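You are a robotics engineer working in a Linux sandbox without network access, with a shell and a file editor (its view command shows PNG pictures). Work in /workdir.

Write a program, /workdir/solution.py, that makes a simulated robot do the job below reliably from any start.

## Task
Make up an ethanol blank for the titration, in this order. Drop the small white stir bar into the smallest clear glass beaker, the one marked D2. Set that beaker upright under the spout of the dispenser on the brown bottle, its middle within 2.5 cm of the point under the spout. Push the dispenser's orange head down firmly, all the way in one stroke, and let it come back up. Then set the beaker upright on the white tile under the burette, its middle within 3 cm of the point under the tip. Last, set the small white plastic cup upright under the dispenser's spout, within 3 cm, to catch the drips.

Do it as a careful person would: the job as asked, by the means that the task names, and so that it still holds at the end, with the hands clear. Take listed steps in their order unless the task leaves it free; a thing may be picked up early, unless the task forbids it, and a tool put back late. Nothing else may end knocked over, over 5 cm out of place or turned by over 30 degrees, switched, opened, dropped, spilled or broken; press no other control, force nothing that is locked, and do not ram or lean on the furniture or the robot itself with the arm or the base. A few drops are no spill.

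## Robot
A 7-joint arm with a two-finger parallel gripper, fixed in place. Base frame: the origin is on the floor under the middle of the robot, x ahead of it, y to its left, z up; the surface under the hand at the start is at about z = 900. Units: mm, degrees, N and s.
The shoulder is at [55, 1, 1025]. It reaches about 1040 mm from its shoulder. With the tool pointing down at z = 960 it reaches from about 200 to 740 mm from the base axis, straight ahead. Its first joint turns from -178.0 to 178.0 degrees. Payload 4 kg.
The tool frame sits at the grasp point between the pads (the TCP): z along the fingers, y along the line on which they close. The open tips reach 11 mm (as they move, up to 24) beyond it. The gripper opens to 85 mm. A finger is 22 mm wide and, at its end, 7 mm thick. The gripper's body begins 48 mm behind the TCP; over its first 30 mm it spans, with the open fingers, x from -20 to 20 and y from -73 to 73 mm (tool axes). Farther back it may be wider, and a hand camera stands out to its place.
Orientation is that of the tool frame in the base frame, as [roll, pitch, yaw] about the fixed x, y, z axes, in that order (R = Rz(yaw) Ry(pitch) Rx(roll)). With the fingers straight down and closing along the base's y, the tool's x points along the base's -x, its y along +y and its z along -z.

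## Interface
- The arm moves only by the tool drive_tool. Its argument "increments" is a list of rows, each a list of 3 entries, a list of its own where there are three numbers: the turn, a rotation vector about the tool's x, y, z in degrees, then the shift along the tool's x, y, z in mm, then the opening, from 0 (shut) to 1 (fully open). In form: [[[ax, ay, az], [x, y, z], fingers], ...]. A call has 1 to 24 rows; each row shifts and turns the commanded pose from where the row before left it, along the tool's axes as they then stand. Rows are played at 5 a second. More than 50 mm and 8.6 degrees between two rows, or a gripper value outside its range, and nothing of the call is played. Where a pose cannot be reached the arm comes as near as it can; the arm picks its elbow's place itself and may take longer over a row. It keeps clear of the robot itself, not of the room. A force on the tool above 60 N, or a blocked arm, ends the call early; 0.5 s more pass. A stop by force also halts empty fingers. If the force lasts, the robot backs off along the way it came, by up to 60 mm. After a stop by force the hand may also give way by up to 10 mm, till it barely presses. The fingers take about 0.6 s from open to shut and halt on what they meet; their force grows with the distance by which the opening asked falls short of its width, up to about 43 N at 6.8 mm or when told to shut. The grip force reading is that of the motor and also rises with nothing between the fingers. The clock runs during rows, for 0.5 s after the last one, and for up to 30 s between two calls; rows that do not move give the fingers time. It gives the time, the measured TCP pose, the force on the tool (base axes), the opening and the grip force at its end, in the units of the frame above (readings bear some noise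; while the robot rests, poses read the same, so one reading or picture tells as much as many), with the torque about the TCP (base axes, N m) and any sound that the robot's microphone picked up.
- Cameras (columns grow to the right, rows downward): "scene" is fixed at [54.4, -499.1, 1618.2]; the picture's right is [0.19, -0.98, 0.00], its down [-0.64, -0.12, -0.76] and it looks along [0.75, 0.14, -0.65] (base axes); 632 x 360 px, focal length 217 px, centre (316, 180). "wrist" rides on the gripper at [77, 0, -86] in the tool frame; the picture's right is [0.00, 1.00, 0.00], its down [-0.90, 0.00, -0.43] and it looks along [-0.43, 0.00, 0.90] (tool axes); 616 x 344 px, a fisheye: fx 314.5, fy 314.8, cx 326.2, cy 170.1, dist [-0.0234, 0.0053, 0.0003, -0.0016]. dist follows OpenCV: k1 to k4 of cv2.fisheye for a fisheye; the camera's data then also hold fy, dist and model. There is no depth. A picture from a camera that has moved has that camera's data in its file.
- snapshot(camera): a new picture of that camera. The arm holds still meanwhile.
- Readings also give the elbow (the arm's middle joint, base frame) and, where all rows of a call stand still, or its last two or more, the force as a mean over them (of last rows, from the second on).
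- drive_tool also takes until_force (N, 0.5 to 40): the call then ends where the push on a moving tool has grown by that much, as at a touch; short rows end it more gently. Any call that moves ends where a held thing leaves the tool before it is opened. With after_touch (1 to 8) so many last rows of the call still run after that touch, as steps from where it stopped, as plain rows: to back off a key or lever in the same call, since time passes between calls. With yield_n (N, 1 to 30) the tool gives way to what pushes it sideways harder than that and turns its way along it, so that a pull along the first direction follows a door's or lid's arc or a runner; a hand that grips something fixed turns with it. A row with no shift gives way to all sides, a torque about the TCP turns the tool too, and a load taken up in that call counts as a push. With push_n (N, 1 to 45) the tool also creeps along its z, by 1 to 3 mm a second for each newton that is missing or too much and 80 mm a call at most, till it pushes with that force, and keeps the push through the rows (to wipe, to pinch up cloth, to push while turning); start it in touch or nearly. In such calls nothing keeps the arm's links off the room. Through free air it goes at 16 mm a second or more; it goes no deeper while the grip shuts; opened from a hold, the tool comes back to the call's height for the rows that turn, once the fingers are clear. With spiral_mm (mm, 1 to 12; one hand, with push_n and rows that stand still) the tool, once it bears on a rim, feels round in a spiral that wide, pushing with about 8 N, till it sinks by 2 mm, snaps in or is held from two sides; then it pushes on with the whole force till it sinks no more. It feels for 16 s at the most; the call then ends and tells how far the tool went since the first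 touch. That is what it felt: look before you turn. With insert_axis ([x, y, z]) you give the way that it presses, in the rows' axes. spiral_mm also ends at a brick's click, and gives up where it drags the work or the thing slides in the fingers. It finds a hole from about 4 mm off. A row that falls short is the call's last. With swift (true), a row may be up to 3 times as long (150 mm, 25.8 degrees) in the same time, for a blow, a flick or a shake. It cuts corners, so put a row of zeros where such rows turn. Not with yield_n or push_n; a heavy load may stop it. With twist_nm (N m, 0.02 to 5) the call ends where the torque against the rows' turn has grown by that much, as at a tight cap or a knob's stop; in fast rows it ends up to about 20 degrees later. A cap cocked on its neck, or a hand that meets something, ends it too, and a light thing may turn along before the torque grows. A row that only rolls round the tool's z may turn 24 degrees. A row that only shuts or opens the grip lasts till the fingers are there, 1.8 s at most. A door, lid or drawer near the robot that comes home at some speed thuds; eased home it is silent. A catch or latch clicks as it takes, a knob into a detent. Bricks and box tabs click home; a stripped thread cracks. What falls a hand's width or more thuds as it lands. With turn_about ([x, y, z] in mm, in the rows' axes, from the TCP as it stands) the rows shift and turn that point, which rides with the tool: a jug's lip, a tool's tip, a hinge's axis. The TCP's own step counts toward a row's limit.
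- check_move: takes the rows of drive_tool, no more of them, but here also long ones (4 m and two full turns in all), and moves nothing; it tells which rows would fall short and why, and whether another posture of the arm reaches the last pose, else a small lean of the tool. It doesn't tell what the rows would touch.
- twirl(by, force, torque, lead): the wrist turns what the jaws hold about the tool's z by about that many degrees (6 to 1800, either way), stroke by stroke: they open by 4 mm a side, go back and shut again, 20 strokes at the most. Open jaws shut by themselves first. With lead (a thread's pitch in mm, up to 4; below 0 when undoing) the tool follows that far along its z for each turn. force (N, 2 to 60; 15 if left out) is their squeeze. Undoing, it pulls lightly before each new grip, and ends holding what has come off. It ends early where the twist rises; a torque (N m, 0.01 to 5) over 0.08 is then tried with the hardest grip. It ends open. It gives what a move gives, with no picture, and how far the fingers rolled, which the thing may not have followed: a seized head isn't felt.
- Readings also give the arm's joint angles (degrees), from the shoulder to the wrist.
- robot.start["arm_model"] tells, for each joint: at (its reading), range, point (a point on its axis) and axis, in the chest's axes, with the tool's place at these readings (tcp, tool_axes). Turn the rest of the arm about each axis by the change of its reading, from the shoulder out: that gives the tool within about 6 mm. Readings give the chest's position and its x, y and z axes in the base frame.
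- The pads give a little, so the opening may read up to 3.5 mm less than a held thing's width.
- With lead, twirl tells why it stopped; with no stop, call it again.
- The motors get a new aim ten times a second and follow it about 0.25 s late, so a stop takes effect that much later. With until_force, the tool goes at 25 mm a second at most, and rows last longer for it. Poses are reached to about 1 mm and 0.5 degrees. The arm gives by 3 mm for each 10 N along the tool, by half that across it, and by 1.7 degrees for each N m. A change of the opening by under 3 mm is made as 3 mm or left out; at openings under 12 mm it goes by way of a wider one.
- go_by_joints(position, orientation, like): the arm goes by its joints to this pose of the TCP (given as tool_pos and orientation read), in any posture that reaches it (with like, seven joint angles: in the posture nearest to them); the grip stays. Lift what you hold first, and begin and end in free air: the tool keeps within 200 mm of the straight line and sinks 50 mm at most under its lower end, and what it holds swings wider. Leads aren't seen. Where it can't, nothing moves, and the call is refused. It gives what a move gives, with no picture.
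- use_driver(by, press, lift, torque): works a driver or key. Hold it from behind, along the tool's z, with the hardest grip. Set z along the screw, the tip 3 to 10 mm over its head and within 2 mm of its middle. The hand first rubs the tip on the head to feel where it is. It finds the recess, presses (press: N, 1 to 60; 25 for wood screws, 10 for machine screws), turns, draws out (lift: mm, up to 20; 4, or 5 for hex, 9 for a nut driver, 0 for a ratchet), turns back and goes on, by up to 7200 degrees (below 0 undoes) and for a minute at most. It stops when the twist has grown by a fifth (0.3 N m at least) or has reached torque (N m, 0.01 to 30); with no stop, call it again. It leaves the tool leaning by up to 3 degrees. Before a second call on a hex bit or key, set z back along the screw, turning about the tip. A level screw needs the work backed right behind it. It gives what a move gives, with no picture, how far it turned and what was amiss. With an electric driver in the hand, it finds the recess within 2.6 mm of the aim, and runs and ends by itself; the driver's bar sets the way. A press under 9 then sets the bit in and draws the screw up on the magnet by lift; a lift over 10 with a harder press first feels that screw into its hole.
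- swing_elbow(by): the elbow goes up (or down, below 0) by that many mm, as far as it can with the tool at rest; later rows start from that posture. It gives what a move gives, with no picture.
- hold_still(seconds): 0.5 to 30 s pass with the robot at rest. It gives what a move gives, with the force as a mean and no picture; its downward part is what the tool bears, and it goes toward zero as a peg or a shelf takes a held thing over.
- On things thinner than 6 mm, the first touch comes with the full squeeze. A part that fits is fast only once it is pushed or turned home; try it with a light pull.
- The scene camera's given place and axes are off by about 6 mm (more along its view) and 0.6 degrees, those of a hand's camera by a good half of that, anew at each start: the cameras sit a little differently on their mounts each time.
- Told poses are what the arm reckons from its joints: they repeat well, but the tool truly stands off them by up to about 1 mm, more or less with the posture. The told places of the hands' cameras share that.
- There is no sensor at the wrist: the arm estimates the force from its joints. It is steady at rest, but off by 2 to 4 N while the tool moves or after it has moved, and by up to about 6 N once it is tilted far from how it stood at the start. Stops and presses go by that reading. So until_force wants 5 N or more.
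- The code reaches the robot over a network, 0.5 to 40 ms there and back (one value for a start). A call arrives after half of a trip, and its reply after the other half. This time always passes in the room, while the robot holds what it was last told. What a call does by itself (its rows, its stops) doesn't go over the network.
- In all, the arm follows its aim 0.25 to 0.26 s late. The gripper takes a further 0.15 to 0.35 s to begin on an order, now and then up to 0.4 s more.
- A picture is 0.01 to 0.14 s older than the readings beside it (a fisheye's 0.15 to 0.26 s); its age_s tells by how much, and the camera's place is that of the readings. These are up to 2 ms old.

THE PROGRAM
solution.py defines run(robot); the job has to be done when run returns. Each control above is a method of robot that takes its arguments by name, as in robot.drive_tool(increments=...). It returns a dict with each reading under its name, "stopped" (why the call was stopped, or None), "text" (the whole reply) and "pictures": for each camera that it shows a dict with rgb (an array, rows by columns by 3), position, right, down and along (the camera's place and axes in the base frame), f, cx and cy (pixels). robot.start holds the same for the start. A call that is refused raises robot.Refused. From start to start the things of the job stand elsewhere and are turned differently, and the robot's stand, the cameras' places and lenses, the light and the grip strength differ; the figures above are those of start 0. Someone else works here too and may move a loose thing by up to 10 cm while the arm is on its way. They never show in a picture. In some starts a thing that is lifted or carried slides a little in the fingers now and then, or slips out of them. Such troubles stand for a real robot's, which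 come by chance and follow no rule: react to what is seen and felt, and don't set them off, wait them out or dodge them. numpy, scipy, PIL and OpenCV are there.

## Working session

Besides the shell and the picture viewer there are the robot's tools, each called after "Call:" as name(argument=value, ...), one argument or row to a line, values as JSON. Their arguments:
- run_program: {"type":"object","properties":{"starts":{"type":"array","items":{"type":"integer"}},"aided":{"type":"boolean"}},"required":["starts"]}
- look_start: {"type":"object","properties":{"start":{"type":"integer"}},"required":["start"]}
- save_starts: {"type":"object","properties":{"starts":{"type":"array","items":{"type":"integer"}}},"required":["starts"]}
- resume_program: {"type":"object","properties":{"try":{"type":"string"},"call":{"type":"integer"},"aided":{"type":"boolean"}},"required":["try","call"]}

Start 0 reads:
time_s: 0.0
tool_pos: [371.8, 31.5, 1129.5]
orientation: [180.0, 0.1, -180.0]
contact_force: [0.0, 0.0, 0.0]
ft_torque: [0.0, 0.0, 0.0]
opening: 85.2
grip_force: 0.0
joint angles: [-105.0, -25.8, -72.8, 90.0, -24.8, 97.3, -149.5]
elbow: [98.9, 185.0, 1400.9]
chest position: [0.0, 0.0, 1024.9]
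chest axes: [[1.0, 0.0, 0.0], [0.0, 1.0, 0.0], [0.0, 0.0, 1.0]]
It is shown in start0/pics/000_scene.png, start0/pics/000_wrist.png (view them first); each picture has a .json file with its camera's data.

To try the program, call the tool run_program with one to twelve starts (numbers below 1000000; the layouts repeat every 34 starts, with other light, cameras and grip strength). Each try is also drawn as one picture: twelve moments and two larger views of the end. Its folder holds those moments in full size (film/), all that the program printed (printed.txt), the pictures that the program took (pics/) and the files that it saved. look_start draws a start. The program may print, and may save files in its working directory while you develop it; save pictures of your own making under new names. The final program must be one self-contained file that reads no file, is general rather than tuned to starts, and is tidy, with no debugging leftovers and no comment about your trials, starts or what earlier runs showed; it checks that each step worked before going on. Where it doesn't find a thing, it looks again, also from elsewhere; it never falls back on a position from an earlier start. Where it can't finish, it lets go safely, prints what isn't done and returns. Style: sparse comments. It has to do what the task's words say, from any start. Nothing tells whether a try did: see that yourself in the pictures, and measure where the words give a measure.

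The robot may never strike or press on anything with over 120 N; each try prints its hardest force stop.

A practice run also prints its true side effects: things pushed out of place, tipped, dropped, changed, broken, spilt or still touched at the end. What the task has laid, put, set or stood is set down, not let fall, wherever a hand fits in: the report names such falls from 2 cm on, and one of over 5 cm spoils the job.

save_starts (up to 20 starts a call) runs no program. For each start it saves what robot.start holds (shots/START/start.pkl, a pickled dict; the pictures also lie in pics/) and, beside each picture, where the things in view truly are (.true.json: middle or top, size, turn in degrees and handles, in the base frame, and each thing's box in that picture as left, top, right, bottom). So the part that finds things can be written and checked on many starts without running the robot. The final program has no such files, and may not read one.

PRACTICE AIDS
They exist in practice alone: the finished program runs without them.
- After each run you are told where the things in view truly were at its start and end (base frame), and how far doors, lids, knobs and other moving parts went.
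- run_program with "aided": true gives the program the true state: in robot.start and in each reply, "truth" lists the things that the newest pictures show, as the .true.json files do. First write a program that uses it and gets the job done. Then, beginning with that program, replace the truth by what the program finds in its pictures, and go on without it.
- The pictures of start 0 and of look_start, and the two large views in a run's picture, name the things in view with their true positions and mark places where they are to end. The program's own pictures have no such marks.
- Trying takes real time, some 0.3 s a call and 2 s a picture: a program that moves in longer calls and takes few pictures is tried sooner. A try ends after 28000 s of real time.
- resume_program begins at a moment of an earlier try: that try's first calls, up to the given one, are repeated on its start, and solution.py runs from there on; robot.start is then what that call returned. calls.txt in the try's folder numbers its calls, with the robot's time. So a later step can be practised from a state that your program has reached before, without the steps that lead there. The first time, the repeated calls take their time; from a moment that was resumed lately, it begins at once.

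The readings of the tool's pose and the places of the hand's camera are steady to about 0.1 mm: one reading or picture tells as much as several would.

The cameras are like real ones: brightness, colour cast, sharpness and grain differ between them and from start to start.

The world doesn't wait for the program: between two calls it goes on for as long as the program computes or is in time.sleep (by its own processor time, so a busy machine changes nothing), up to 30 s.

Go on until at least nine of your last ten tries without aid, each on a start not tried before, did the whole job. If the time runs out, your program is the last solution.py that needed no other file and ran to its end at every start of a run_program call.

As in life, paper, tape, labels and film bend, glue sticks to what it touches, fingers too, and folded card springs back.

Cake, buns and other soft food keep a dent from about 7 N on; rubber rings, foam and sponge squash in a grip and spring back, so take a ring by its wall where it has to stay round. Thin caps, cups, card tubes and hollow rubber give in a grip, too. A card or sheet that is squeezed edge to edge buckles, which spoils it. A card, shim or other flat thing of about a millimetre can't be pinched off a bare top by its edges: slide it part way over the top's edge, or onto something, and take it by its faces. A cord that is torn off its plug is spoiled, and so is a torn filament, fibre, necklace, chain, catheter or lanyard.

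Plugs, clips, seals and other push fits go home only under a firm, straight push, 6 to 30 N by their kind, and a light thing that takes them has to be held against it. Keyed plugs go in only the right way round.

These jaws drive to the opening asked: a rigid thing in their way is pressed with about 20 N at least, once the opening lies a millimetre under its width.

```bash
cd /workdir; ls -laR . | head -50; cat start0/pics/*.json; nproc; free -g; python3 -V; python3 -c "import cv2, scipy, numpy; print(cv2.__version__, scipy.__version__, numpy.__version__)"; pip list 2>/dev/null
```

```text
.:
total 16
drwxr-xr-x  4 agent agent 4096 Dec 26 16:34 .
drwxr-xr-x 22 root  root  4096 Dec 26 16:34 ..
drwxr-xr-x  2 agent agent 4096 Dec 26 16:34 pics
drwxr-xr-x  3 agent agent 4096 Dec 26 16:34 start0

./pics:
total 8
drwxr-xr-x 2 agent agent 4096 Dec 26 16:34 .
drwxr-xr-x 4 agent agent 4096 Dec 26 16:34 ..

./start0:
total 12
drwxr-xr-x 3 agent agent 4096 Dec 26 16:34 .
drwxr-xr-x 4 agent agent 4096 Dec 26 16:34 ..
drwxr-xr-x 2 agent agent 4096 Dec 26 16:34 pics

./start0/pics:
total 620
drwxr-xr-x 2 agent agent   4096 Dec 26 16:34 .
drwxr-xr-x 3 agent agent   4096 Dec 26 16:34 ..
-rw-r--r-- 1 agent agent    193 Jan  1  1970 000_scene.json
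-rw-r--r-- 1 agent agent 349106 Jan  1  1970 000_scene.png
-rw-r--r-- 1 agent agent    266 Jan  1  1970 000_wrist.json
-rw-r--r-- 1 agent agent 265743 Jan  1  1970 000_wrist.png
{"position": [54.4, -499.1, 1618.2], "right": [0.1896, -0.9819, 0.0], "down": [-0.6372, -0.123, -0.7608], "along": [0.747, 0.1442, -0.649], "f": 217.1, "cx": 316.0, "cy": 180.0, "age_s": 0.091}{"position": [295.4, 32.1, 1214.9], "right": [-0.0012, 1.0, -0.0006], "down": [0.9017, 0.0014, 0.4324], "along": [0.4324, -0.0, -0.9017], "f": 314.5, "cx": 326.2, "cy": 170.1, "fy": 314.8, "dist": [-0.0234, 0.0053, 0.0003, -0.0016], "model": "fisheye", "age_s": 0.2}2
               total        used        free      shared  buff/cache   available
Mem:               3           0           3           0           0           3
Swap:              0           0           0
Python 3.13.15
4.12.0 1.16.1 2.3.5
```

View /workdir/start0/pics/000_scene.png

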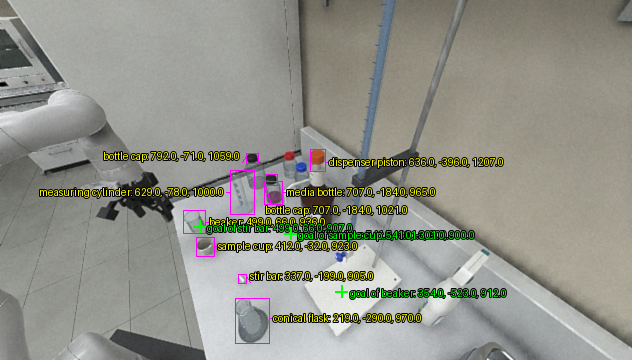

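View /workdir/start0/pics/000_wrist.png

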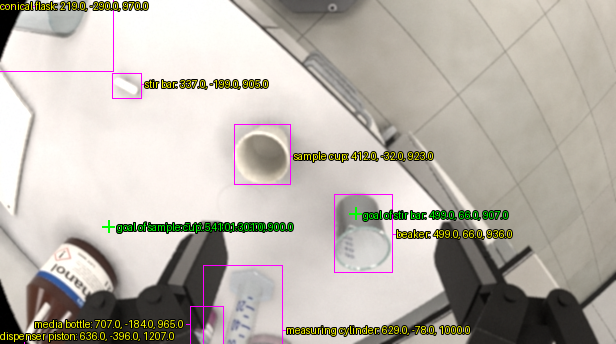

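Call:
save_starts(
  starts=[0,1,2,3,4,5,6,7,8,9,10,11,12,13,14,15,16,17,18,19],
)

```text
shots/0: start.pkl, pics/000_scene.true.json, pics/000_wrist.true.json
shots/1: start.pkl, pics/000_scene.true.json, pics/000_wrist.true.json
shots/2: start.pkl, pics/000_scene.true.json, pics/000_wrist.true.json
shots/3: start.pkl, pics/000_scene.true.json, pics/000_wrist.true.json
shots/4: start.pkl, pics/000_scene.true.json, pics/000_wrist.true.json
shots/5: start.pkl, pics/000_scene.true.json, pics/000_wrist.true.json
shots/6: start.pkl, pics/000_scene.true.json, pics/000_wrist.true.json
shots/7: start.pkl, pics/000_scene.true.json, pics/000_wrist.true.json
shots/8: start.pkl, pics/000_scene.true.json, pics/000_wrist.true.json
shots/9: start.pkl, pics/000_scene.true.json, pics/000_wrist.true.json
shots/10: start.pkl, pics/000_scene.true.json, pics/000_wrist.true.json
shots/11: start.pkl, pics/000_scene.true.json, pics/000_wrist.true.json
shots/12: start.pkl, pics/000_scene.true.json, pics/000_wrist.true.json
shots/13: start.pkl, pics/000_scene.true.json, pics/000_wrist.true.json
shots/14: start.pkl, pics/000_scene.true.json, pics/000_wrist.true.json
shots/15: start.pkl, pics/000_scene.true.json, pics/000_wrist.true.json
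shots/16: start.pkl, pics/000_scene.true.json, pics/000_wrist.true.json
shots/17: start.pkl, pics/000_scene.true.json, pics/000_wrist.true.json
shots/18: start.pkl, pics/000_scene.true.json, pics/000_wrist.true.json
shots/19: start.pkl, pics/000_scene.true.json, pics/000_wrist.true.json
```

Call:
look_start(
  start=1,
)

```text
time_s: 0.0
tool_pos: [373.5, 4.0, 1129.4]
orientation: [-179.9, 0.0, -179.9]
contact_force: [0.0, 0.0, 0.0]
ft_torque: [0.0, 0.0, 0.0]
opening: 85.2
grip_force: 0.0
joint angles: [100.8, -21.7, 73.3, 92.9, 20.9, 93.4, 152.7]
elbow: [97.9, -144.8, 1418.1]
chest position: [0.1, 0.1, 1024.8]
chest axes: [[1.0, 0.0, 0.0], [0.0, 1.0, 0.0], [0.0, 0.0, 1.0]]
pictures: runs/002_start1/pics/000_scene.png, runs/002_start1/pics/000_wrist.png
```

Call:
save_starts(
  starts=[20,21,22,23,24,25,26,27,28,29,30,31,32,33,34,35,36,37,38,39],
)

```text
shots/20: start.pkl, pics/000_scene.true.json, pics/000_wrist.true.json
shots/21: start.pkl, pics/000_scene.true.json, pics/000_wrist.true.json
shots/22: start.pkl, pics/000_scene.true.json, pics/000_wrist.true.json
shots/23: start.pkl, pics/000_scene.true.json, pics/000_wrist.true.json
shots/24: start.pkl, pics/000_scene.true.json, pics/000_wrist.true.json
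shots/25: start.pkl, pics/000_scene.true.json, pics/000_wrist.true.json
shots/26: start.pkl, pics/000_scene.true.json, pics/000_wrist.true.json
shots/27: start.pkl, pics/000_scene.true.json, pics/000_wrist.true.json
shots/28: start.pkl, pics/000_scene.true.json, pics/000_wrist.true.json
shots/29: start.pkl, pics/000_scene.true.json, pics/000_wrist.true.json
shots/30: start.pkl, pics/000_scene.true.json, pics/000_wrist.true.json
shots/31: start.pkl, pics/000_scene.true.json, pics/000_wrist.true.json
shots/32: start.pkl, pics/000_scene.true.json, pics/000_wrist.true.json
shots/33: start.pkl, pics/000_scene.true.json, pics/000_wrist.true.json
shots/34: start.pkl, pics/000_scene.true.json, pics/000_wrist.true.json
shots/35: start.pkl, pics/000_scene.true.json, pics/000_wrist.true.json
shots/36: start.pkl, pics/000_scene.true.json, pics/000_wrist.true.json
shots/37: start.pkl, pics/000_scene.true.json, pics/000_wrist.true.json
shots/38: start.pkl, pics/000_scene.true.json, pics/000_wrist.true.json
shots/39: start.pkl, pics/000_scene.true.json, pics/000_wrist.true.json
```

```bash
cd /workdir; cat shots/0/pics/000_scene.true.json; echo; cat shots/0/pics/000_wrist.true.json; echo; python3 -c "
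import pickle
d=pickle.load(open('shots/0/start.pkl','rb'))
for k,v in d.items():
    if k=='pictures':
        for c,p in v.items():
            print(c,{a:(b if a!='rgb' else b.shape) for a,b in p.items()})
    else: print(k,v)
"
```

```text
{"time_s": 0.0, "things": [{"name": "stir bar", "centre": [337.0, -199.0, 905.0], "size": [35.0, 10.0, 10.0], "yaw": -120.0, "tilt": 0, "foot_top_z": [900.0, 910.0], "box": [238, 274, 246, 283]}, {"name": "beaker", "centre": [499.0, 66.0, 936.0], "size": [56.0, 53.0, 72.0], "yaw": 29.0, "tilt": 0, "foot_top_z": [900.0, 972.0], "box": [183, 210, 205, 233]}, {"name": "dispenser filling spot", "top": [541.0, -301.0, 900.0], "size": [80.0, 80.0], "yaw": -135.0}, {"name": "dispenser piston", "centre": [636.0, -396.0, 1207.0], "handles": [[636.0, -396.0, 1222.0]], "moves": "slides", "axis": [0.0, 0.0, -1.0], "now": -0.0, "shut_open": [0.0, 25.0], "box": [310, 149, 325, 171]}, {"name": "burette tile", "top": [354.0, -523.0, 912.0], "size": [100.0, 100.0], "yaw": -135.0}, {"name": "sample cup", "centre": [412.0, -32.0, 923.0], "size": [54.0, 51.0, 45.0], "yaw": 25.0, "tilt": 0, "foot_top_z": [900.0, 945.0], "box": [196, 237, 214, 256]}, {"name": "measuring cylinder", "centre": [629.0, -78.0, 1000.0], "size": [69.0, 69.0, 200.0], "yaw": -135.0, "tilt": 0, "foot_top_z": [900.0, 1100.0], "box": [230, 170, 254, 214]}, {"name": "conical flask", "centre": [219.0, -290.0, 970.0], "size": [84.0, 84.0, 140.0], "yaw": -135.0, "tilt": 0, "foot_top_z": [900.0, 1040.0], "box": [235, 298, 269, 343]}, {"name": "bottle cap", "centre": [707.0, -184.0, 1021.0], "size": [49.0, 52.0, 24.0], "yaw": -135.0, "tilt": 0, "foot_top_z": [1009.0, 1033.0], "box": [265, 174, 277, 185]}, {"name": "media bottle", "centre": [707.0, -184.0, 965.0], "size": [70.0, 70.0, 130.0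], "yaw": -135.0, "tilt": 0, "foot_top_z": [900.0, 1030.0], "box": [264, 181, 282, 204]}, {"name": "bottle cap", "centre": [792.0, -71.0, 1059.0], "size": [49.0, 52.0, 24.0], "yaw": -135.0, "tilt": 0, "foot_top_z": [1047.0, 1071.0], "box": [246, 153, 258, 163]}]}
{"time_s": 0.0, "things": [{"name": "stir bar", "centre": [337.0, -199.0, 905.0], "size": [35.0, 10.0, 10.0], "yaw": -120.0, "tilt": 0, "foot_top_z": [900.0, 910.0], "box": [112, 73, 141, 98]}, {"name": "beaker", "centre": [499.0, 66.0, 936.0], "size": [56.0, 53.0, 72.0], "yaw": 29.0, "tilt": 0, "foot_top_z": [900.0, 972.0], "box": [334, 194, 392, 272]}, {"name": "dispenser filling spot", "top": [541.0, -301.0, 900.0], "size": [80.0, 80.0], "yaw": -135.0}, {"name": "dispenser piston", "centre": [636.0, -396.0, 1207.0], "handles": [[636.0, -396.0, 1222.0]], "moves": "slides", "axis": [0.0, 0.0, -1.0], "now": -0.0, "shut_open": [0.0, 25.0], "box": [22, 376, 27, 383]}, {"name": "burette tile", "top": [354.0, -523.0, 912.0], "size": [100.0, 100.0], "yaw": -135.0}, {"name": "sample cup", "centre": [412.0, -32.0, 923.0], "size": [54.0, 51.0, 45.0], "yaw": 25.0, "tilt": 0, "foot_top_z": [900.0, 945.0], "box": [234, 124, 290, 184]}, {"name": "measuring cylinder", "centre": [629.0, -78.0, 1000.0], "size": [69.0, 69.0, 200.0], "yaw": -135.0, "tilt": 0, "foot_top_z": [900.0, 1100.0], "box": [203, 265, 282, 393]}, {"name": "conical flask", "centre": [219.0, -290.0, 970.0], "size": [84.0, 84.0, 140.0], "yaw": -135.0, "tilt": 0, "foot_top_z": [900.0, 1040.0], "box": [-12, -61, 113, 71]}, {"name": "bottle cap", "centre": [707.0, -184.0, 1021.0], "size": [49.0, 52.0, 24.0], "yaw": -135.0, "tilt": 0, "foot_top_z": [1009.0, 1033.0]}, {"name": "media bottle", "centre": [707.0, -184.0, 965.0], "size": [70.0, 70.0, 130.0], "yaw": -135.0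, "tilt": 0, "foot_top_z": [900.0, 1030.0], "box": [190, 306, 223, 355]}, {"name": "bottle cap", "centre": [792.0, -71.0, 1059.0], "size": [49.0, 52.0, 24.0], "yaw": -135.0, "tilt": 0, "foot_top_z": [1047.0, 1071.0]}]}
stopped None
text time_s: 0.0
tool_pos: [371.8, 31.5, 1129.5]
orientation: [180.0, 0.1, -180.0]
contact_force: [0.0, 0.0, 0.0]
ft_torque: [0.0, 0.0, 0.0]
opening: 85.2
grip_force: 0.0
joint angles: [-105.0, -25.8, -72.8, 90.0, -24.8, 97.3, -149.5]
elbow: [98.9, 185.0, 1400.9]
chest position: [0.0, 0.0, 1024.9]
chest axes: [[1.0, 0.0, 0.0], [0.0, 1.0, 0.0], [0.0, 0.0, 1.0]]
time_s 0.0
tool_pos [371.8, 31.5, 1129.5]
orientation [180.0, 0.1, -180.0]
contact_force [0.0, 0.0, 0.0]
ft_torque [0.0, 0.0, 0.0]
opening 85.2
grip_force 0.0
joint angles [-105.0, -25.8, -72.8, 90.0, -24.8, 97.3, -149.5]
elbow [98.9, 185.0, 1400.9]
chest position [0.0, 0.0, 1024.9]
chest axes [[1.0, 0.0, 0.0], [0.0, 1.0, 0.0], [0.0, 0.0, 1.0]]
scene {'position': array([  54.4, -499.1, 1618.2]), 'right': array([ 0.1896, -0.9819,  0.    ]), 'down': array([-0.6372, -0.123 , -0.7608]), 'along': array([ 0.747 ,  0.1442, -0.649 ]), 'f': 217.1, 'cx': 316.0, 'cy': 180.0, 'age_s': 0.091, 'rgb': (360, 632, 3)}
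wrist {'position': array([ 295.4,   32.1, 1214.9]), 'right': array([-1.2e-03,  1.0e+00, -6.0e-04]), 'down': array([0.9017, 0.0014, 0.4324]), 'along': array([ 0.4324, -0.    , -0.9017]), 'f': 314.5, 'cx': 326.2, 'cy': 170.1, 'fy': 314.8, 'dist': array([-0.0234,  0.0053,  0.0003, -0.0016]), 'model': 'fisheye', 'age_s': 0.2, 'rgb': (344, 616, 3)}
arm_model {'at': [-104.98, -25.8, -72.83, 89.97, -24.83, 97.33, -149.47], 'range': [[-175.0, 175.0], [-126.0, 126.0], [-175.0, 175.0], [2.0, 145.0], [-175.0, 175.0], [-117.0, 117.0], [-175.0, 175.0]], 'point': [[60.0, 0.0, -128.4], [54.8, 1.4, 0.0], [72.3, 91.5, 189.4], [99.2, 184.7, 376.2], [280.5, 84.6, 400.4], [371.1, 31.5, 414.1], [371.5, 31.6, 246.6]], 'axis': [[0.0, 0.0, 1.0], [0.966, -0.2584, 0.0], [-0.1125, -0.4204, -0.9003], [0.5074, 0.7547, -0.4158], [-0.8544, 0.5034, -0.129], [0.5076, 0.8616, 0.0007], [-0.0016, 0.0001, 1.0]], 'slides': [False, False, False, False, False, False, False], 'tcp': [371.7, 31.6, 104.6], 'tool_axes': [[-1.0, -0.0004, -0.0016], [-0.0004, 1.0, -0.0001], [0.0016, -0.0001, -1.0]]}
```

View /workdir/runs/002_start1/pics/000_scene.png

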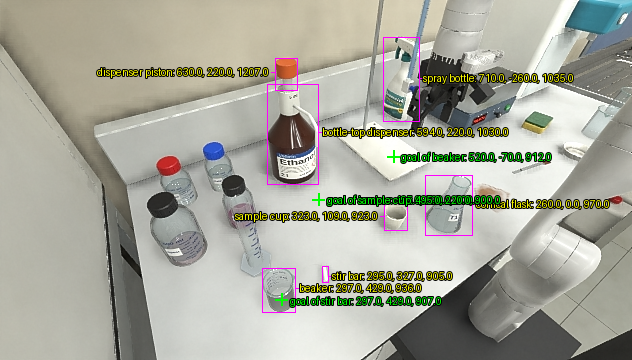

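```bash
cd /workdir; mkdir -p dev; cat > dev/tab.py <<'E'
import pickle,json,numpy as np
for s in range(40):
    d=pickle.load(open(f'shots/{s}/start.pkl','rb'))
    T={}
    for c in ['scene','wrist']:
        for t in json.load(open(f'shots/{s}/pics/000_{c}.true.json'))['things']:
            T.setdefault(t['name'],t)
    def g(n):
        t=T.get(n)
        if not t: return '   -   '
        p=t.get('centre',t.get('top'))
        return '%4d,%4d,%4d'%tuple(p)
    sc=d['pictures']['scene']
    print(s,'yaw',T.get('burette tile',T.get('dispenser filling spot',{})).get('yaw'),'| bar',g('stir bar'),T.get('stir bar',{}).get('yaw'),'| bk',g('beaker'),'| cup',g('sample cup'),'| spot',g('dispenser filling spot'),'| pis',g('dispenser piston'),'| tile',g('burette tile'),'| cam',sc['position'],sc['f'],sc['rgb'].shape, d['tool_pos'])
E
python3 dev/tab.py; cat > dev/sheet.py <<'E'
import pickle,numpy as np,cv2,sys
for cam in ['scene','wrist']:
  for k in range(0,36,9):
    ims=[]
    for s in range(k,k+9):
        d=pickle.load(open(f'shots/{s}/start.pkl','rb'))
        im=cv2.resize(d['pictures'][cam]['rgb'][:,:,::-1].copy(),(632,360))
        cv2.putText(im,str(s),(5,25),0,0.8,(0,0,255),2)
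        ims.append(im)
    cv2.imwrite(f'dev/sheet_{cam}_{k}.png',np.vstack([np.hstack(ims[i:i+3]) for i in (0,3,6)]))
E
python3 dev/sheet.py
```

```text
0 yaw -135.0 | bar  337,-199, 905 -120.0 | bk  499,  66, 936 | cup  412, -32, 923 | spot  541,-301, 900 | pis  636,-396,1207 | tile  354,-523, 912 | cam [  54.4 -499.1 1618.2] 217.1 (360, 632, 3) [371.8, 31.5, 1129.5]
1 yaw -90.0 | bar  295, 327, 905 -24.0 | bk  297, 429, 936 | cup  323, 109, 923 | spot  495, 220, 900 | pis  630, 220,1207 | tile  520, -70, 912 | cam [  53.6  497.8 1458. ] 280.4 (360, 632, 3) [373.5, 4.0, 1129.4]
2 yaw -90.0 | bar  364, 206, 905 -63.0 | bk  367,  64, 936 | cup  257, 278, 923 | spot  595, 170, 900 | pis  730, 170,1207 | tile  620,-120, 912 | cam [  51.6  496.  1618. ] 264.3 (360, 632, 3) [484.8, 101.4, 1129.4]
3 yaw -135.0 | bar  638, 178, 905 22.0 | bk  395, -11, 936 | cup  328,-129, 923 | spot  576,-194, 900 | pis  672,-290,1207 | tile  389,-417, 912 | cam [  55.   497.3 1460.4] 249.0 (360, 632, 3) [485.6, 101.4, 1129.2]
4 yaw -135.0 | bar  482, -92, 905 -36.0 | bk  443,-147, 936 | cup  253,-137, 923 | spot  541,-301, 900 | pis  636,-396,1207 | tile  354,-523, 912 | cam [  52.6 -497.  1617.7] 249.2 (360, 632, 3) [373.9, -7.2, 1129.1]
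5 yaw -135.0 | bar  521, 124, 905 -78.0 | bk  569,  72, 936 | cup  369,-216, 923 | spot  576,-265, 900 | pis  672,-361,1207 | tile  389,-488, 912 | cam [ 397.3  496.5 1618.1] 223.0 (360, 632, 3) [481.0, -127.8, 1129.5]
6 yaw -135.0 | bar  303, -37, 905 61.0 | bk  204,-139, 936 | cup  337,-187, 923 | spot  506,-265, 900 | pis  601,-361,1207 | tile  318,-488, 912 | cam [  54.  -498.8 1458. ] 263.7 (360, 632, 3) [372.8, -29.8, 1128.9]
7 yaw -90.0 | bar  197, 473, 905 1.0 | bk  209, 306, 936 | cup  280, 189, 923 | spot  545, 320, 900 | pis  680, 320,1207 | tile  570,  30, 912 | cam [ 223.6  649.4 1617.4] 203.1 (360, 632, 3) [371.4, 34.3, 1129.4]
8 yaw -135.0 | bar  467, 110, 905 -142.0 | bk  413,-103, 936 | cup  259, -58, 923 | spot  541,-230, 900 | pis  636,-325,1207 | tile  354,-453, 912 | cam [  51.4 -497.1 1617.1] 251.6 (360, 632, 3) [370.6, 38.3, 1129.2]
9 yaw -135.0 | bar  529,  11, 905 172.0 | bk  467, -47, 936 | cup  351,  11, 923 | spot  541,-230, 900 | pis  636,-325,1207 | tile  354,-453, 912 | cam [  50.6  645.5 1618.4] 235.9 (360, 632, 3) [491.6, 77.0, 1129.9]
10 yaw -135.0 | bar  569,  66, 905 -3.0 | bk  499,  97, 936 | cup  373, -37, 923 | spot  506,-265, 900 | pis  601,-361,1207 | tile  318,-488, 912 | cam [ 397.1  647.  1618. ] 214.8 (360, 632, 3) [484.1, -118.1, 1129.5]
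11 yaw -90.0 | bar  197, 256, 905 88.0 | bk  293, 200, 936 | cup  155,  84, 923 | spot  495, 170, 900 | pis  630, 170,1207 | tile  520,-120, 912 | cam [  51.5  496.3 1617.7] 286.6 (360, 632, 3) [370.1, -50.3, 1128.9]
12 yaw -135.0 | bar  532, 120, 905 -144.0 | bk  514, -67, 936 | cup  162,-388, 923 | spot  541,-301, 900 | pis  636,-396,1207 | tile  354,-523, 912 | cam [ 224.1  646.8 1459.3] 226.4 (360, 632, 3) [373.6, 5.9, 1129.4]
13 yaw -135.0 | bar  238, -80, 905 -81.0 | bk  416,  -8, 936 | cup  309,-122, 923 | spot  506,-265, 900 | pis  601,-361,1207 | tile  318,-488, 912 | cam [ 223.8  646.6 1459.1] 242.7 (360, 632, 3) [373.3, 11.9, 1129.6]
14 yaw -135.0 | bar  512,  51, 905 -28.0 | bk  377,  19, 936 | cup  227, -77, 923 | spot  541,-230, 900 | pis  636,-325,1207 | tile  354,-453, 912 | cam [  50.8 -496.4 1617.4] 217.8 (360, 632, 3) [491.6, 74.2, 1129.4]
15 yaw -135.0 | bar  528, 192, 905 -43.0 | bk  382,-124, 936 | cup  420, -20, 923 | spot  576,-194, 900 | pis  672,-290,1207 | tile  389,-417, 912 | cam [  53.5 -498.5 1457.6] 225.4 (360, 632, 3) [488.6, 88.9, 1129.2]
16 yaw -135.0 | bar  511,  14, 905 -57.0 | bk  445, -59, 936 | cup  371,-208, 923 | spot  541,-301, 900 | pis  636,-396,1207 | tile  354,-523, 912 | cam [ 217.8  644.8 1460.5] 229.7 (360, 632, 3) [373.2, 15.1, 1129.3]
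17 yaw -135.0 | bar  446,  84, 905 13.0 | bk  349,  33, 936 | cup  269, -79, 923 | spot  576,-194, 900 | pis  672,-290,1207 | tile  389,-417, 912 | cam [  50.   644.9 1619.1] 227.8 (360, 632, 3) [487.3, 96.4, 1129.8]
18 yaw -135.0 | bar  264, -95, 905 180.0 | bk  498, 119, 936 | cup  359,  28, 923 | spot  541,-230, 900 | pis  636,-325,1207 | tile  354,-453, 912 | cam [ 398.8  495.2 1458.8] 259.4 (360, 632, 3) [484.1, -118.0, 1129.5]
19 yaw -135.0 | bar  618, 105, 905 43.0 | bk  496,  69, 936 | cup  362, -11, 923 | spot  612,-230, 900 | pis  707,-325,1207 | tile  424,-453, 912 | cam [ 223.7  645.8 1620.2] 230.3 (360, 632, 3) [489.7, -94.9, 1129.2]
20 yaw -135.0 | bar  579,  77, 905 -20.0 | bk  356,  35, 936 | cup  402, -48, 923 | spot  541,-230, 900 | pis  636,-325,1207 | tile  354,-453, 912 | cam [  54.8  648.8 1618.9] 210.5 (360, 632, 3) [488.1, 92.6, 1129.8]
21 yaw -90.0 | bar  369, 327, 905 -20.0 | bk  259, 219, 936 | cup  215,  40, 923 | spot  545, 220, 900 | pis  680, 220,1207 | tile  570, -70, 912 | cam [  49.9 -645.1 1458.7] 286.2 (360, 632, 3) [370.9, -41.1, 1129.1]
22 yaw -90.0 | bar  339, 208, 905 166.0 | bk  251, 279, 936 | cup  237, 134, 923 | spot  545, 220, 900 | pis  680, 220,1207 | tile  570, -70, 912 | cam [  52.9  646.3 1458.6] 270.2 (360, 632, 3) [372.4, -31.8, 1129.5]
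23 yaw -90.0 | bar  367, 561, 905 6.0 | bk  248, 252, 936 | cup  330, 102, 923 | spot  545, 220, 900 | pis  680, 220,1207 | tile  570, -70, 912 | cam [ 221.7 -646.  1458.1] 248.8 (360, 632, 3) [373.1, -13.5, 1128.6]
24 yaw -90.0 | bar  344, 138, 905 130.0 | bk  343, 249, 936 | cup  267, 156, 923 | spot  545, 170, 900 | pis  680, 170,1207 | tile  570,-120, 912 | cam [  52.5  496.1 1618.5] 258.8 (360, 632, 3) [491.4, -85.2, 1129.7]
25 yaw -135.0 | bar  605, 163, 905 -10.0 | bk  401,-186, 936 | cup  387,   8, 923 | spot  541,-301, 900 | pis  636,-396,1207 | tile  354,-523, 912 | cam [ 218.7 -646.2 1617.8] 193.0 (360, 632, 3) [372.4, 24.7, 1129.3]
26 yaw -90.0 | bar  418, 183, 905 73.0 | bk  347, 376, 936 | cup  294, 131, 923 | spot  595, 170, 900 | pis  730, 170,1207 | tile  620,-120, 912 | cam [ 222.5  498.1 1617. ] 299.6 (360, 632, 3) [370.7, -47.9, 1129.9]
27 yaw -90.0 | bar  283, 397, 905 -144.0 | bk  183, 203, 936 | cup  286, 283, 923 | spot  495, 170, 900 | pis  630, 170,1207 | tile  520,-120, 912 | cam [ 399.6  496.9 1617.1] 221.9 (360, 632, 3) [373.5, -15.4, 1129.2]
28 yaw -90.0 | bar  248, 313, 905 92.0 | bk  324, 100, 936 | cup  205, -90, 923 | spot  545, 170, 900 | pis  680, 170,1207 | tile  570,-120, 912 | cam [  50.2  495.7 1618.1] 222.0 (360, 632, 3) [488.6, 89.7, 1129.6]
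29 yaw -135.0 | bar  554, 279, 905 -80.0 | bk  455,  94, 936 | cup  277, -20, 923 | spot  576,-194, 900 | pis  672,-290,1207 | tile  389,-417, 912 | cam [  54.   496.8 1459.3] 288.1 (360, 632, 3) [370.9, -46.9, 1129.5]
30 yaw -90.0 | bar  226, 483, 905 101.0 | bk  260, 322, 936 | cup  171, 301, 923 | spot  495, 220, 900 | pis  630, 220,1207 | tile  520, -70, 912 | cam [  54.5 -496.5 1460.7] 226.0 (360, 632, 3) [372.0, 30.4, 1129.2]
31 yaw -90.0 | bar  274, 263, 905 108.0 | bk  284, 185, 936 | cup  362,-348, 923 | spot  595, -30, 900 | pis  730, -30,1207 | tile  620,-320, 912 | cam [ 399.7 -496.7 1617.2] 258.4 (360, 632, 3) [373.2, -15.1, 1129.2]
32 yaw -90.0 | bar  368, 526, 905 -31.0 | bk  424, 253, 936 | cup  402, 146, 923 | spot  595, 220, 900 | pis  730, 220,1207 | tile  620, -70, 912 | cam [  53.6  497.4 1458.2] 277.9 (360, 632, 3) [372.4, -33.6, 1129.3]
33 yaw -90.0 | bar  213, 382, 905 -23.0 | bk  284, 196, 936 | cup  183, 101, 923 | spot  495, 170, 900 | pis  630, 170,1207 | tile  520,-120, 912 | cam [ 220.2 -645.2 1458.6] 283.6 (360, 632, 3) [371.9, -37.6, 1129.4]
34 yaw -135.0 | bar  337,-199, 905 -120.0 | bk  499,  66, 936 | cup  412, -32, 923 | spot  541,-301, 900 | pis  636,-396,1207 | tile  354,-523, 912 | cam [  53.1 -499.9 1617. ] 251.6 (360, 632, 3) [371.9, 31.3, 1129.3]
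35 yaw -90.0 | bar  295, 327, 905 -24.0 | bk  297, 429, 936 | cup  323, 109, 923 | spot  495, 220, 900 | pis  630, 220,1207 | tile  520, -70, 912 | cam [ 397.1  497.6 1617.5] 193.0 (360, 632, 3) [373.8, 2.8, 1129.6]
36 yaw -90.0 | bar  364, 206, 905 -63.0 | bk  367,  64, 936 | cup  257, 278, 923 | spot  595, 170, 900 | pis  730, 170,1207 | tile  620,-120, 912 | cam [  53.3  647.5 1457.9] 252.6 (360, 632, 3) [485.5, 102.3, 1129.7]
37 yaw -135.0 | bar  638, 178, 905 22.0 | bk  395, -11, 936 | cup  328,-129, 923 | spot  576,-194, 900 | pis  672,-290,1207 | tile  389,-417, 912 | cam [  50.4  495.2 1458.6] 258.8 (360, 632, 3) [485.3, 102.3, 1129.4]
38 yaw -135.0 | bar  482, -92, 905 -36.0 | bk  443,-147, 936 | cup  253,-137, 923 | spot  541,-301, 900 | pis  636,-396,1207 | tile  354,-523, 912 | cam [ 219.2  644.7 1459.5] 293.0 (360, 632, 3) [374.1, -7.4, 1129.9]
39 yaw -135.0 | bar  521, 124, 905 -78.0 | bk  569,  72, 936 | cup  369,-216, 923 | spot  576,-265, 900 | pis  672,-361,1207 | tile  389,-488, 912 | cam [  55.  -499.5 1459. ] 229.3 (360, 632, 3) [481.7, -127.7, 1129.0]
```

View /workdir/dev/sheet_scene_0.png

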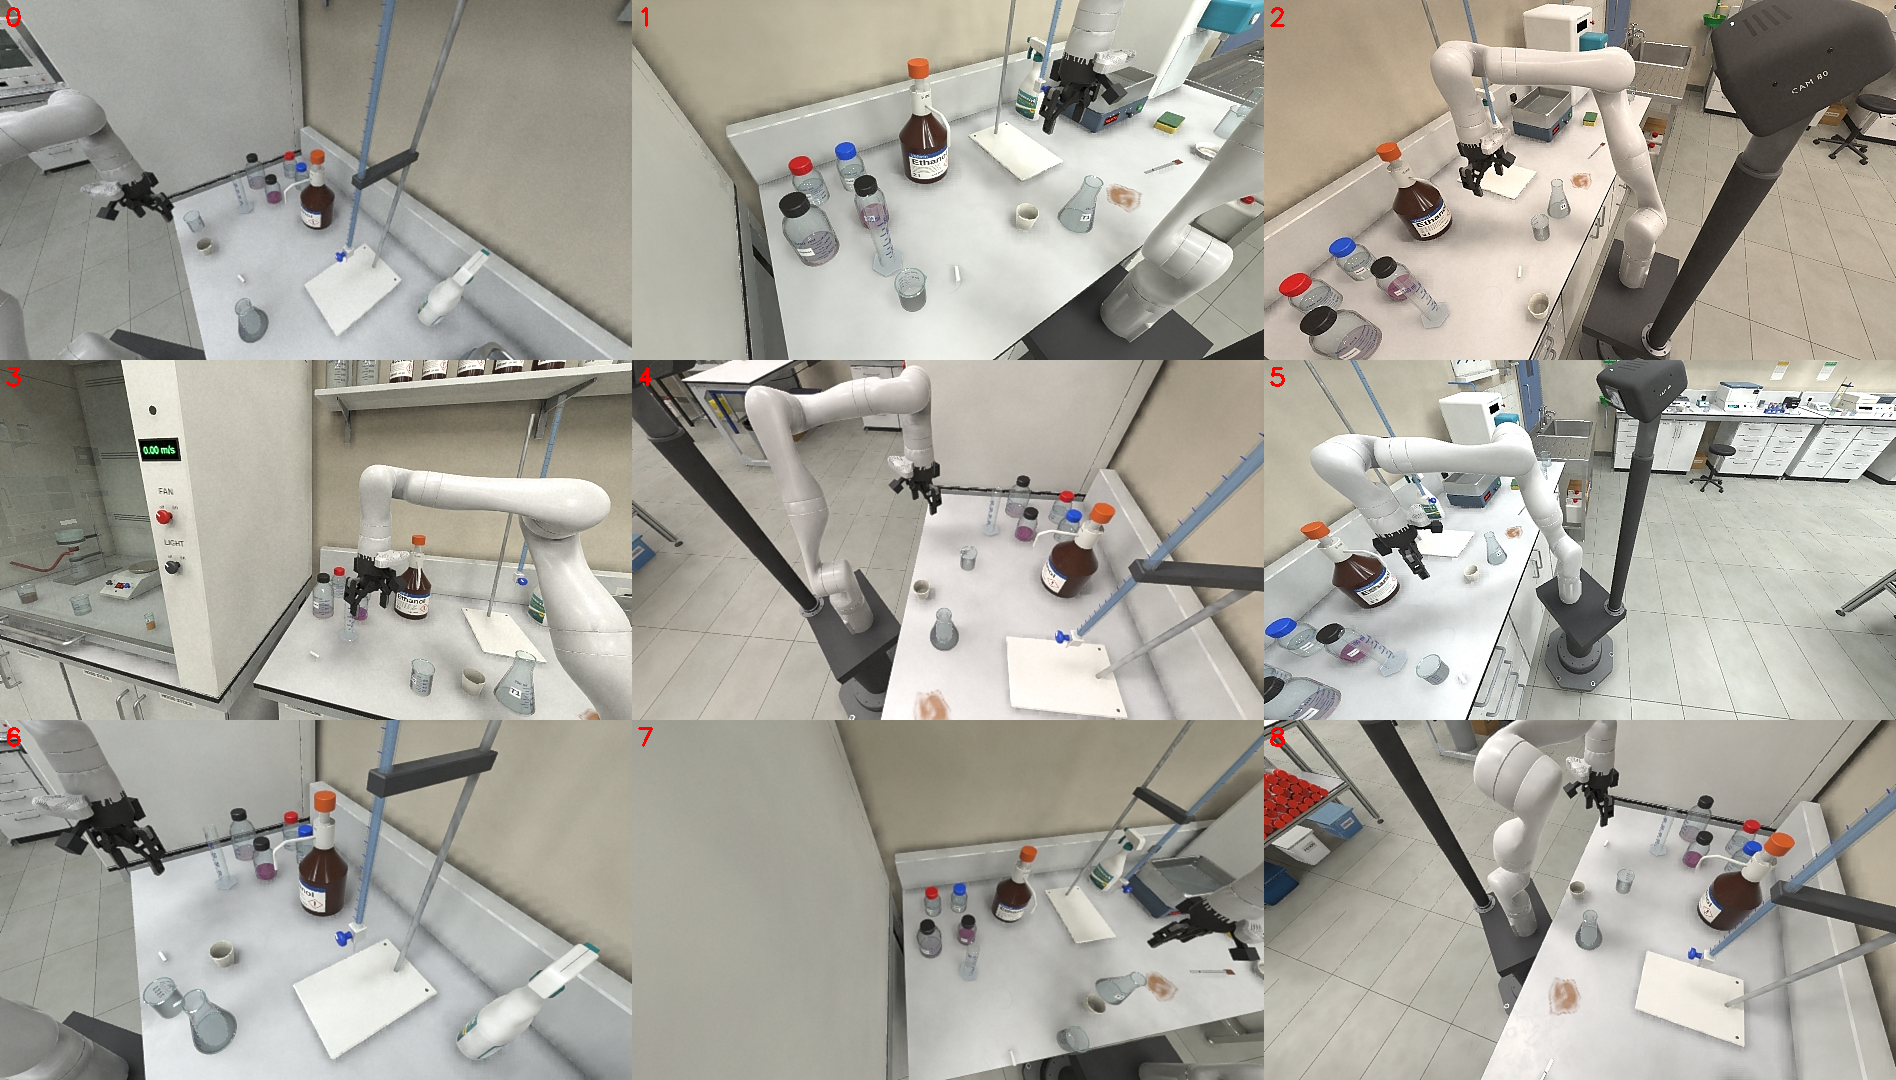

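```bash
cd /workdir; cat > dev/tab2.py <<'E'
import pickle,json,numpy as np
import cv2
img=np.full((1000,1400,3),255,np.uint8)
def px(p): return (int(500-p[1]),int(350-p[0]))
allo={}
for s in range(34):
    d=pickle.load(open(f'shots/{s}/start.pkl','rb'))
    L=[]
    for c in ['scene','wrist']:
        L+=json.load(open(f'shots/{s}/pics/000_{c}.true.json'))['things']
    T={t['name']:t for t in L}
    o=np.array(T['dispenser piston']['centre'][:2]); a=np.radians(T['burette tile']['yaw']+90)
    R=np.array([[np.cos(a),np.sin(a)],[-np.sin(a),np.cos(a)]])
    f=lambda p: R@(np.array(p[:2])-o)
    for t in L:
        p=t.get('centre',t.get('top'))
        allo.setdefault((t['name'],tuple(t.get('size',[]))),[]).append((*f(p),p[2],(t.get('yaw',0)-np.degrees(a)+180)%360-180))
    print(s,np.degrees(a),'base',f([0,0]).round(),'bar',f(T['stir bar']['centre']).round(),'bk',f(T['beaker']['centre']).round(),'cup',f(T['sample cup']['centre']).round(), d['joint angles'])
    for n,c in (('stir bar',(255,0,0)),('beaker',(0,160,0)),('sample cup',(0,0,255))):
        cv2.circle(img,px(f(T[n]['centre'])),5,c,-1);cv2.putText(img,str(s),px(f(T[n]['centre'])),0,0.4,(0,0,0))
    cv2.circle(img,px(f([0,0])),8,(0,0,0),2)
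for k,v in allo.items():
    v=np.array(v); print(k,len(v),v.min(0).round(),v.max(0).round())
    if k[0] not in('stir bar','beaker','sample cup'):
        for p in v: cv2.circle(img,px(p),int(k[1][0]/2) if k[1] else 10,(100,100,100),1)
        cv2.putText(img,k[0],px(v[0]),0,0.5,(0,0,0))
cv2.imwrite('dev/layout.png',img)
E
python3 dev/tab2.py
```

```text
0 -45.0 base [-730. -170.] bar [-351.  -72.] bk [-424.  230.] cup [-416.   99.] [-105.0, -25.8, -72.8, 90.0, -24.8, 97.3, -149.5]
1 0.0 base [-630. -220.] bar [-335.  107.] bk [-333.  209.] cup [-307. -111.] [100.8, -21.7, 73.3, 92.9, 20.9, 93.4, 152.7]
2 0.0 base [-730. -170.] bar [-366.   36.] bk [-363. -106.] cup [-473.  108.] [-19.0, 24.8, -54.3, 69.5, 20.1, 95.2, 149.3]
3 -45.0 base [-680. -270.] bar [-355.  307.] bk [-393.    1.] cup [-357. -129.] [-23.8, 29.3, -67.2, 69.3, 27.0, 97.6, 143.2]
4 -45.0 base [-730. -170.] bar [-324.  106.] bk [-313.   40.] cup [-454.  -88.] [-114.2, -28.9, -70.4, 89.9, -27.5, 99.4, -138.5]
5 -45.0 base [-730. -220.] bar [-450.  236.] bk [-379.  233.] cup [-317. -112.] [0.6, 17.9, 26.3, 70.9, -7.8, 92.9, -155.8]
6 -45.0 base [-680. -170.] bar [-440.   18.] bk [-438. -124.] cup [-310.  -64.] [-2.8, -0.1, 2.9, 91.3, 0.0, 88.7, -174.3]
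7 0.0 base [-680. -320.] bar [-483.  153.] bk [-471.  -14.] cup [-400. -131.] [-106.4, -28.8, -70.3, 90.0, -27.3, 99.2, -146.2]
8 -45.0 base [-680. -220.] bar [-427.  188.] bk [-315.   -1.] cup [-455.  -78.] [109.9, -25.1, 71.3, 93.0, 23.8, 95.1, 141.9]
9 -45.0 base [-680. -220.] bar [-313.  162.] bk [-316.   77.] cup [-439.   36.] [-14.0, 20.9, -37.7, 69.7, 12.7, 93.3, 159.0]
10 -45.0 base [-680. -170.] bar [-325.  279.] bk [-396.  252.] cup [-390.   68.] [1.9, 17.9, 26.2, 71.1, -7.7, 92.7, -157.2]
11 0.0 base [-630. -170.] bar [-433.   86.] bk [-337.   30.] cup [-475.  -86.] [-8.6, 0.0, 0.8, 91.3, 0.0, 88.8, -170.5]
12 -45.0 base [-730. -170.] bar [-438.  291.] bk [-319.  146.] cup [-341. -330.] [-111.4, -28.5, -70.7, 89.9, -27.1, 99.0, -141.6]
13 -45.0 base [-680. -170.] bar [-455.  -58.] bk [-380.  119.] cup [-375.  -37.] [108.7, -29.2, 69.0, 92.8, 27.5, 97.5, 141.4]
14 -45.0 base [-680. -220.] bar [-354.  178.] bk [-426.   60.] cup [-465. -114.] [-14.4, 20.9, -37.7, 69.7, 12.6, 93.3, 159.3]
15 -45.0 base [-680. -270.] bar [-443.  239.] bk [-322.  -88.] cup [-369.   13.] [-4.5, 18.9, -24.4, 70.1, 7.7, 92.6, 161.6]
16 -45.0 base [-730. -170.] bar [-378.  202.] bk [-373.  103.] cup [-320.  -54.] [-113.2, -33.6, -66.3, 90.0, -31.3, 102.8, -136.7]
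17 -45.0 base [-680. -270.] bar [-424.  105.] bk [-457.    0.] cup [-434. -136.] [-14.0, 21.8, -42.4, 69.7, 14.5, 93.6, 154.8]
18 -45.0 base [-680. -220.] bar [-426. -100.] bk [-412.  216.] cup [-445.   54.] [1.9, 17.9, 26.2, 71.0, -7.7, 92.7, -157.2]
19 -45.0 base [-730. -270.] bar [-367.  241.] bk [-428.  129.] cup [-466.  -22.] [4.5, 17.8, 25.4, 71.1, -7.5, 92.7, -160.5]
20 -45.0 base [-680. -220.] bar [-325.  244.] bk [-453.   57.] cup [-361.   30.] [-14.4, 21.7, -42.1, 69.8, 14.4, 93.6, 155.3]
21 0.0 base [-680. -220.] bar [-311.  107.] bk [-421.   -1.] cup [-465. -180.] [59.7, 36.2, 120.2, 92.8, -31.9, 105.0, -122.9]
22 0.0 base [-680. -220.] bar [-341.  -12.] bk [-429.   59.] cup [-443.  -86.] [105.5, -34.5, 65.7, 92.7, 31.8, 101.1, 142.7]
23 0.0 base [-680. -220.] bar [-313.  341.] bk [-432.   32.] cup [-350. -118.] [103.7, -28.7, 69.6, 92.9, 26.9, 97.1, 146.8]
24 0.0 base [-680. -170.] bar [-336.  -32.] bk [-337.   79.] cup [-413.  -14.] [4.6, 17.7, 23.8, 71.1, -7.1, 92.6, -162.2]
25 -45.0 base [-730. -170.] bar [-417.  373.] bk [-315.  -18.] cup [-462.  110.] [-112.4, -34.9, -65.1, 90.0, -32.3, 103.9, -136.7]
26 0.0 base [-730. -170.] bar [-312.   13.] bk [-383.  206.] cup [-436.  -39.] [59.6, 35.0, 119.4, 92.7, -31.0, 104.0, -123.3]
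27 0.0 base [-630. -170.] bar [-347.  227.] bk [-447.   33.] cup [-344.  113.] [104.0, -29.4, 69.1, 92.8, 27.6, 97.6, 146.3]
28 0.0 base [-680. -170.] bar [-432.  143.] bk [-356.  -70.] cup [-475. -260.] [-4.4, 18.9, -24.4, 70.1, 7.7, 92.6, 161.5]
29 -45.0 base [-680. -270.] bar [-486.  319.] bk [-425.  118.] cup [-470.  -88.] [-8.6, 0.0, 0.2, 91.2, 0.0, 88.8, -171.2]
30 0.0 base [-630. -220.] bar [-404.  263.] bk [-370.  102.] cup [-459.   81.] [-107.6, -29.4, -69.9, 89.9, -27.9, 99.7, -144.6]
31 0.0 base [-730.   30.] bar [-456.  293.] bk [-446.  215.] cup [-368. -318.] [82.8, -9.2, 75.6, 92.9, 9.0, 89.4, 172.5]
32 0.0 base [-730. -220.] bar [-362.  306.] bk [-306.   33.] cup [-328.  -74.] [-6.5, 0.0, -0.2, 91.3, 0.0, 88.7, -173.6]
33 0.0 base [-630. -170.] bar [-417.  212.] bk [-346.   26.] cup [-447.  -69.] [105.8, -36.1, 64.6, 92.7, 33.0, 102.4, 141.7]
('stir bar', (35.0, 10.0, 10.0)) 68 [-486. -100.  905. -144.] [-311.  373.  905.  166.]
('beaker', (56.0, 53.0, 72.0)) 68 [-471. -124.  936. -168.] [-306.  252.  936.  172.]
('dispenser filling spot', (80.0, 80.0)) 68 [-136.    0.  900.  -90.] [-134.    1.  900.  -90.]
('dispenser piston', ()) 68 [   0.    0. 1207.    0.] [   0.    0. 1207.   45.]
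('burette tile', (100.0, 100.0)) 68 [-110. -291.  912.  -90.] [-109. -289.  912.  -90.]
('sample cup', (54.0, 51.0, 45.0)) 68 [-475. -330.  923. -168.] [-307.  113.  923.  164.]
('measuring cylinder', (69.0, 69.0, 200.0)) 48 [-231.  220. 1000.  -90.] [-230.  221. 1000.  -90.]
('conical flask', (84.0, 84.0, 140.0)) 66 [-370. -220.  970.  -90.] [-370. -220.  970.  -90.]
('bottle cap', (49.0, 52.0, 24.0)) 104 [-121.  199. 1021.  -90.] [  50.  341. 1059.  -90.]
('media bottle', (70.0, 70.0, 130.0)) 54 [-101.  199.  965.  -90.] [ 50. 201. 965. -90.]
('bottle-top dispenser', (128.0, 199.0, 260.0)) 48 [-3.70e+01 -1.00e+00  1.03e+03 -9.00e+01] [-3.50e+01  1.00e+00  1.03e+03 -9.00e+01]
('spray bottle', (111.0, 58.0, 270.0)) 6 [  80. -480. 1035. -180.] [  80. -480. 1035. -180.]
('burette stopcock', ()) 36 [-137. -290. 1137.    0.] [-136. -290. 1137.   45.]
('media bottle', (86.0, 86.0, 168.0)) 26 [-121.  339.  984.  -90.] [-120.  341.  984.  -90.]
('spoon spatula', (18.0, 150.0, 6.0)) 8 [-370. -620.  903.  170.] [-370. -620.  903.  170.]
('fume hood light switch', ()) 4 [-584.  560. 1260.   45.] [-584.  560. 1260.   45.]
('spray bottle trigger', ()) 2 [ 117. -480. 1125.    0.] [ 117. -480. 1125.    0.]
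```

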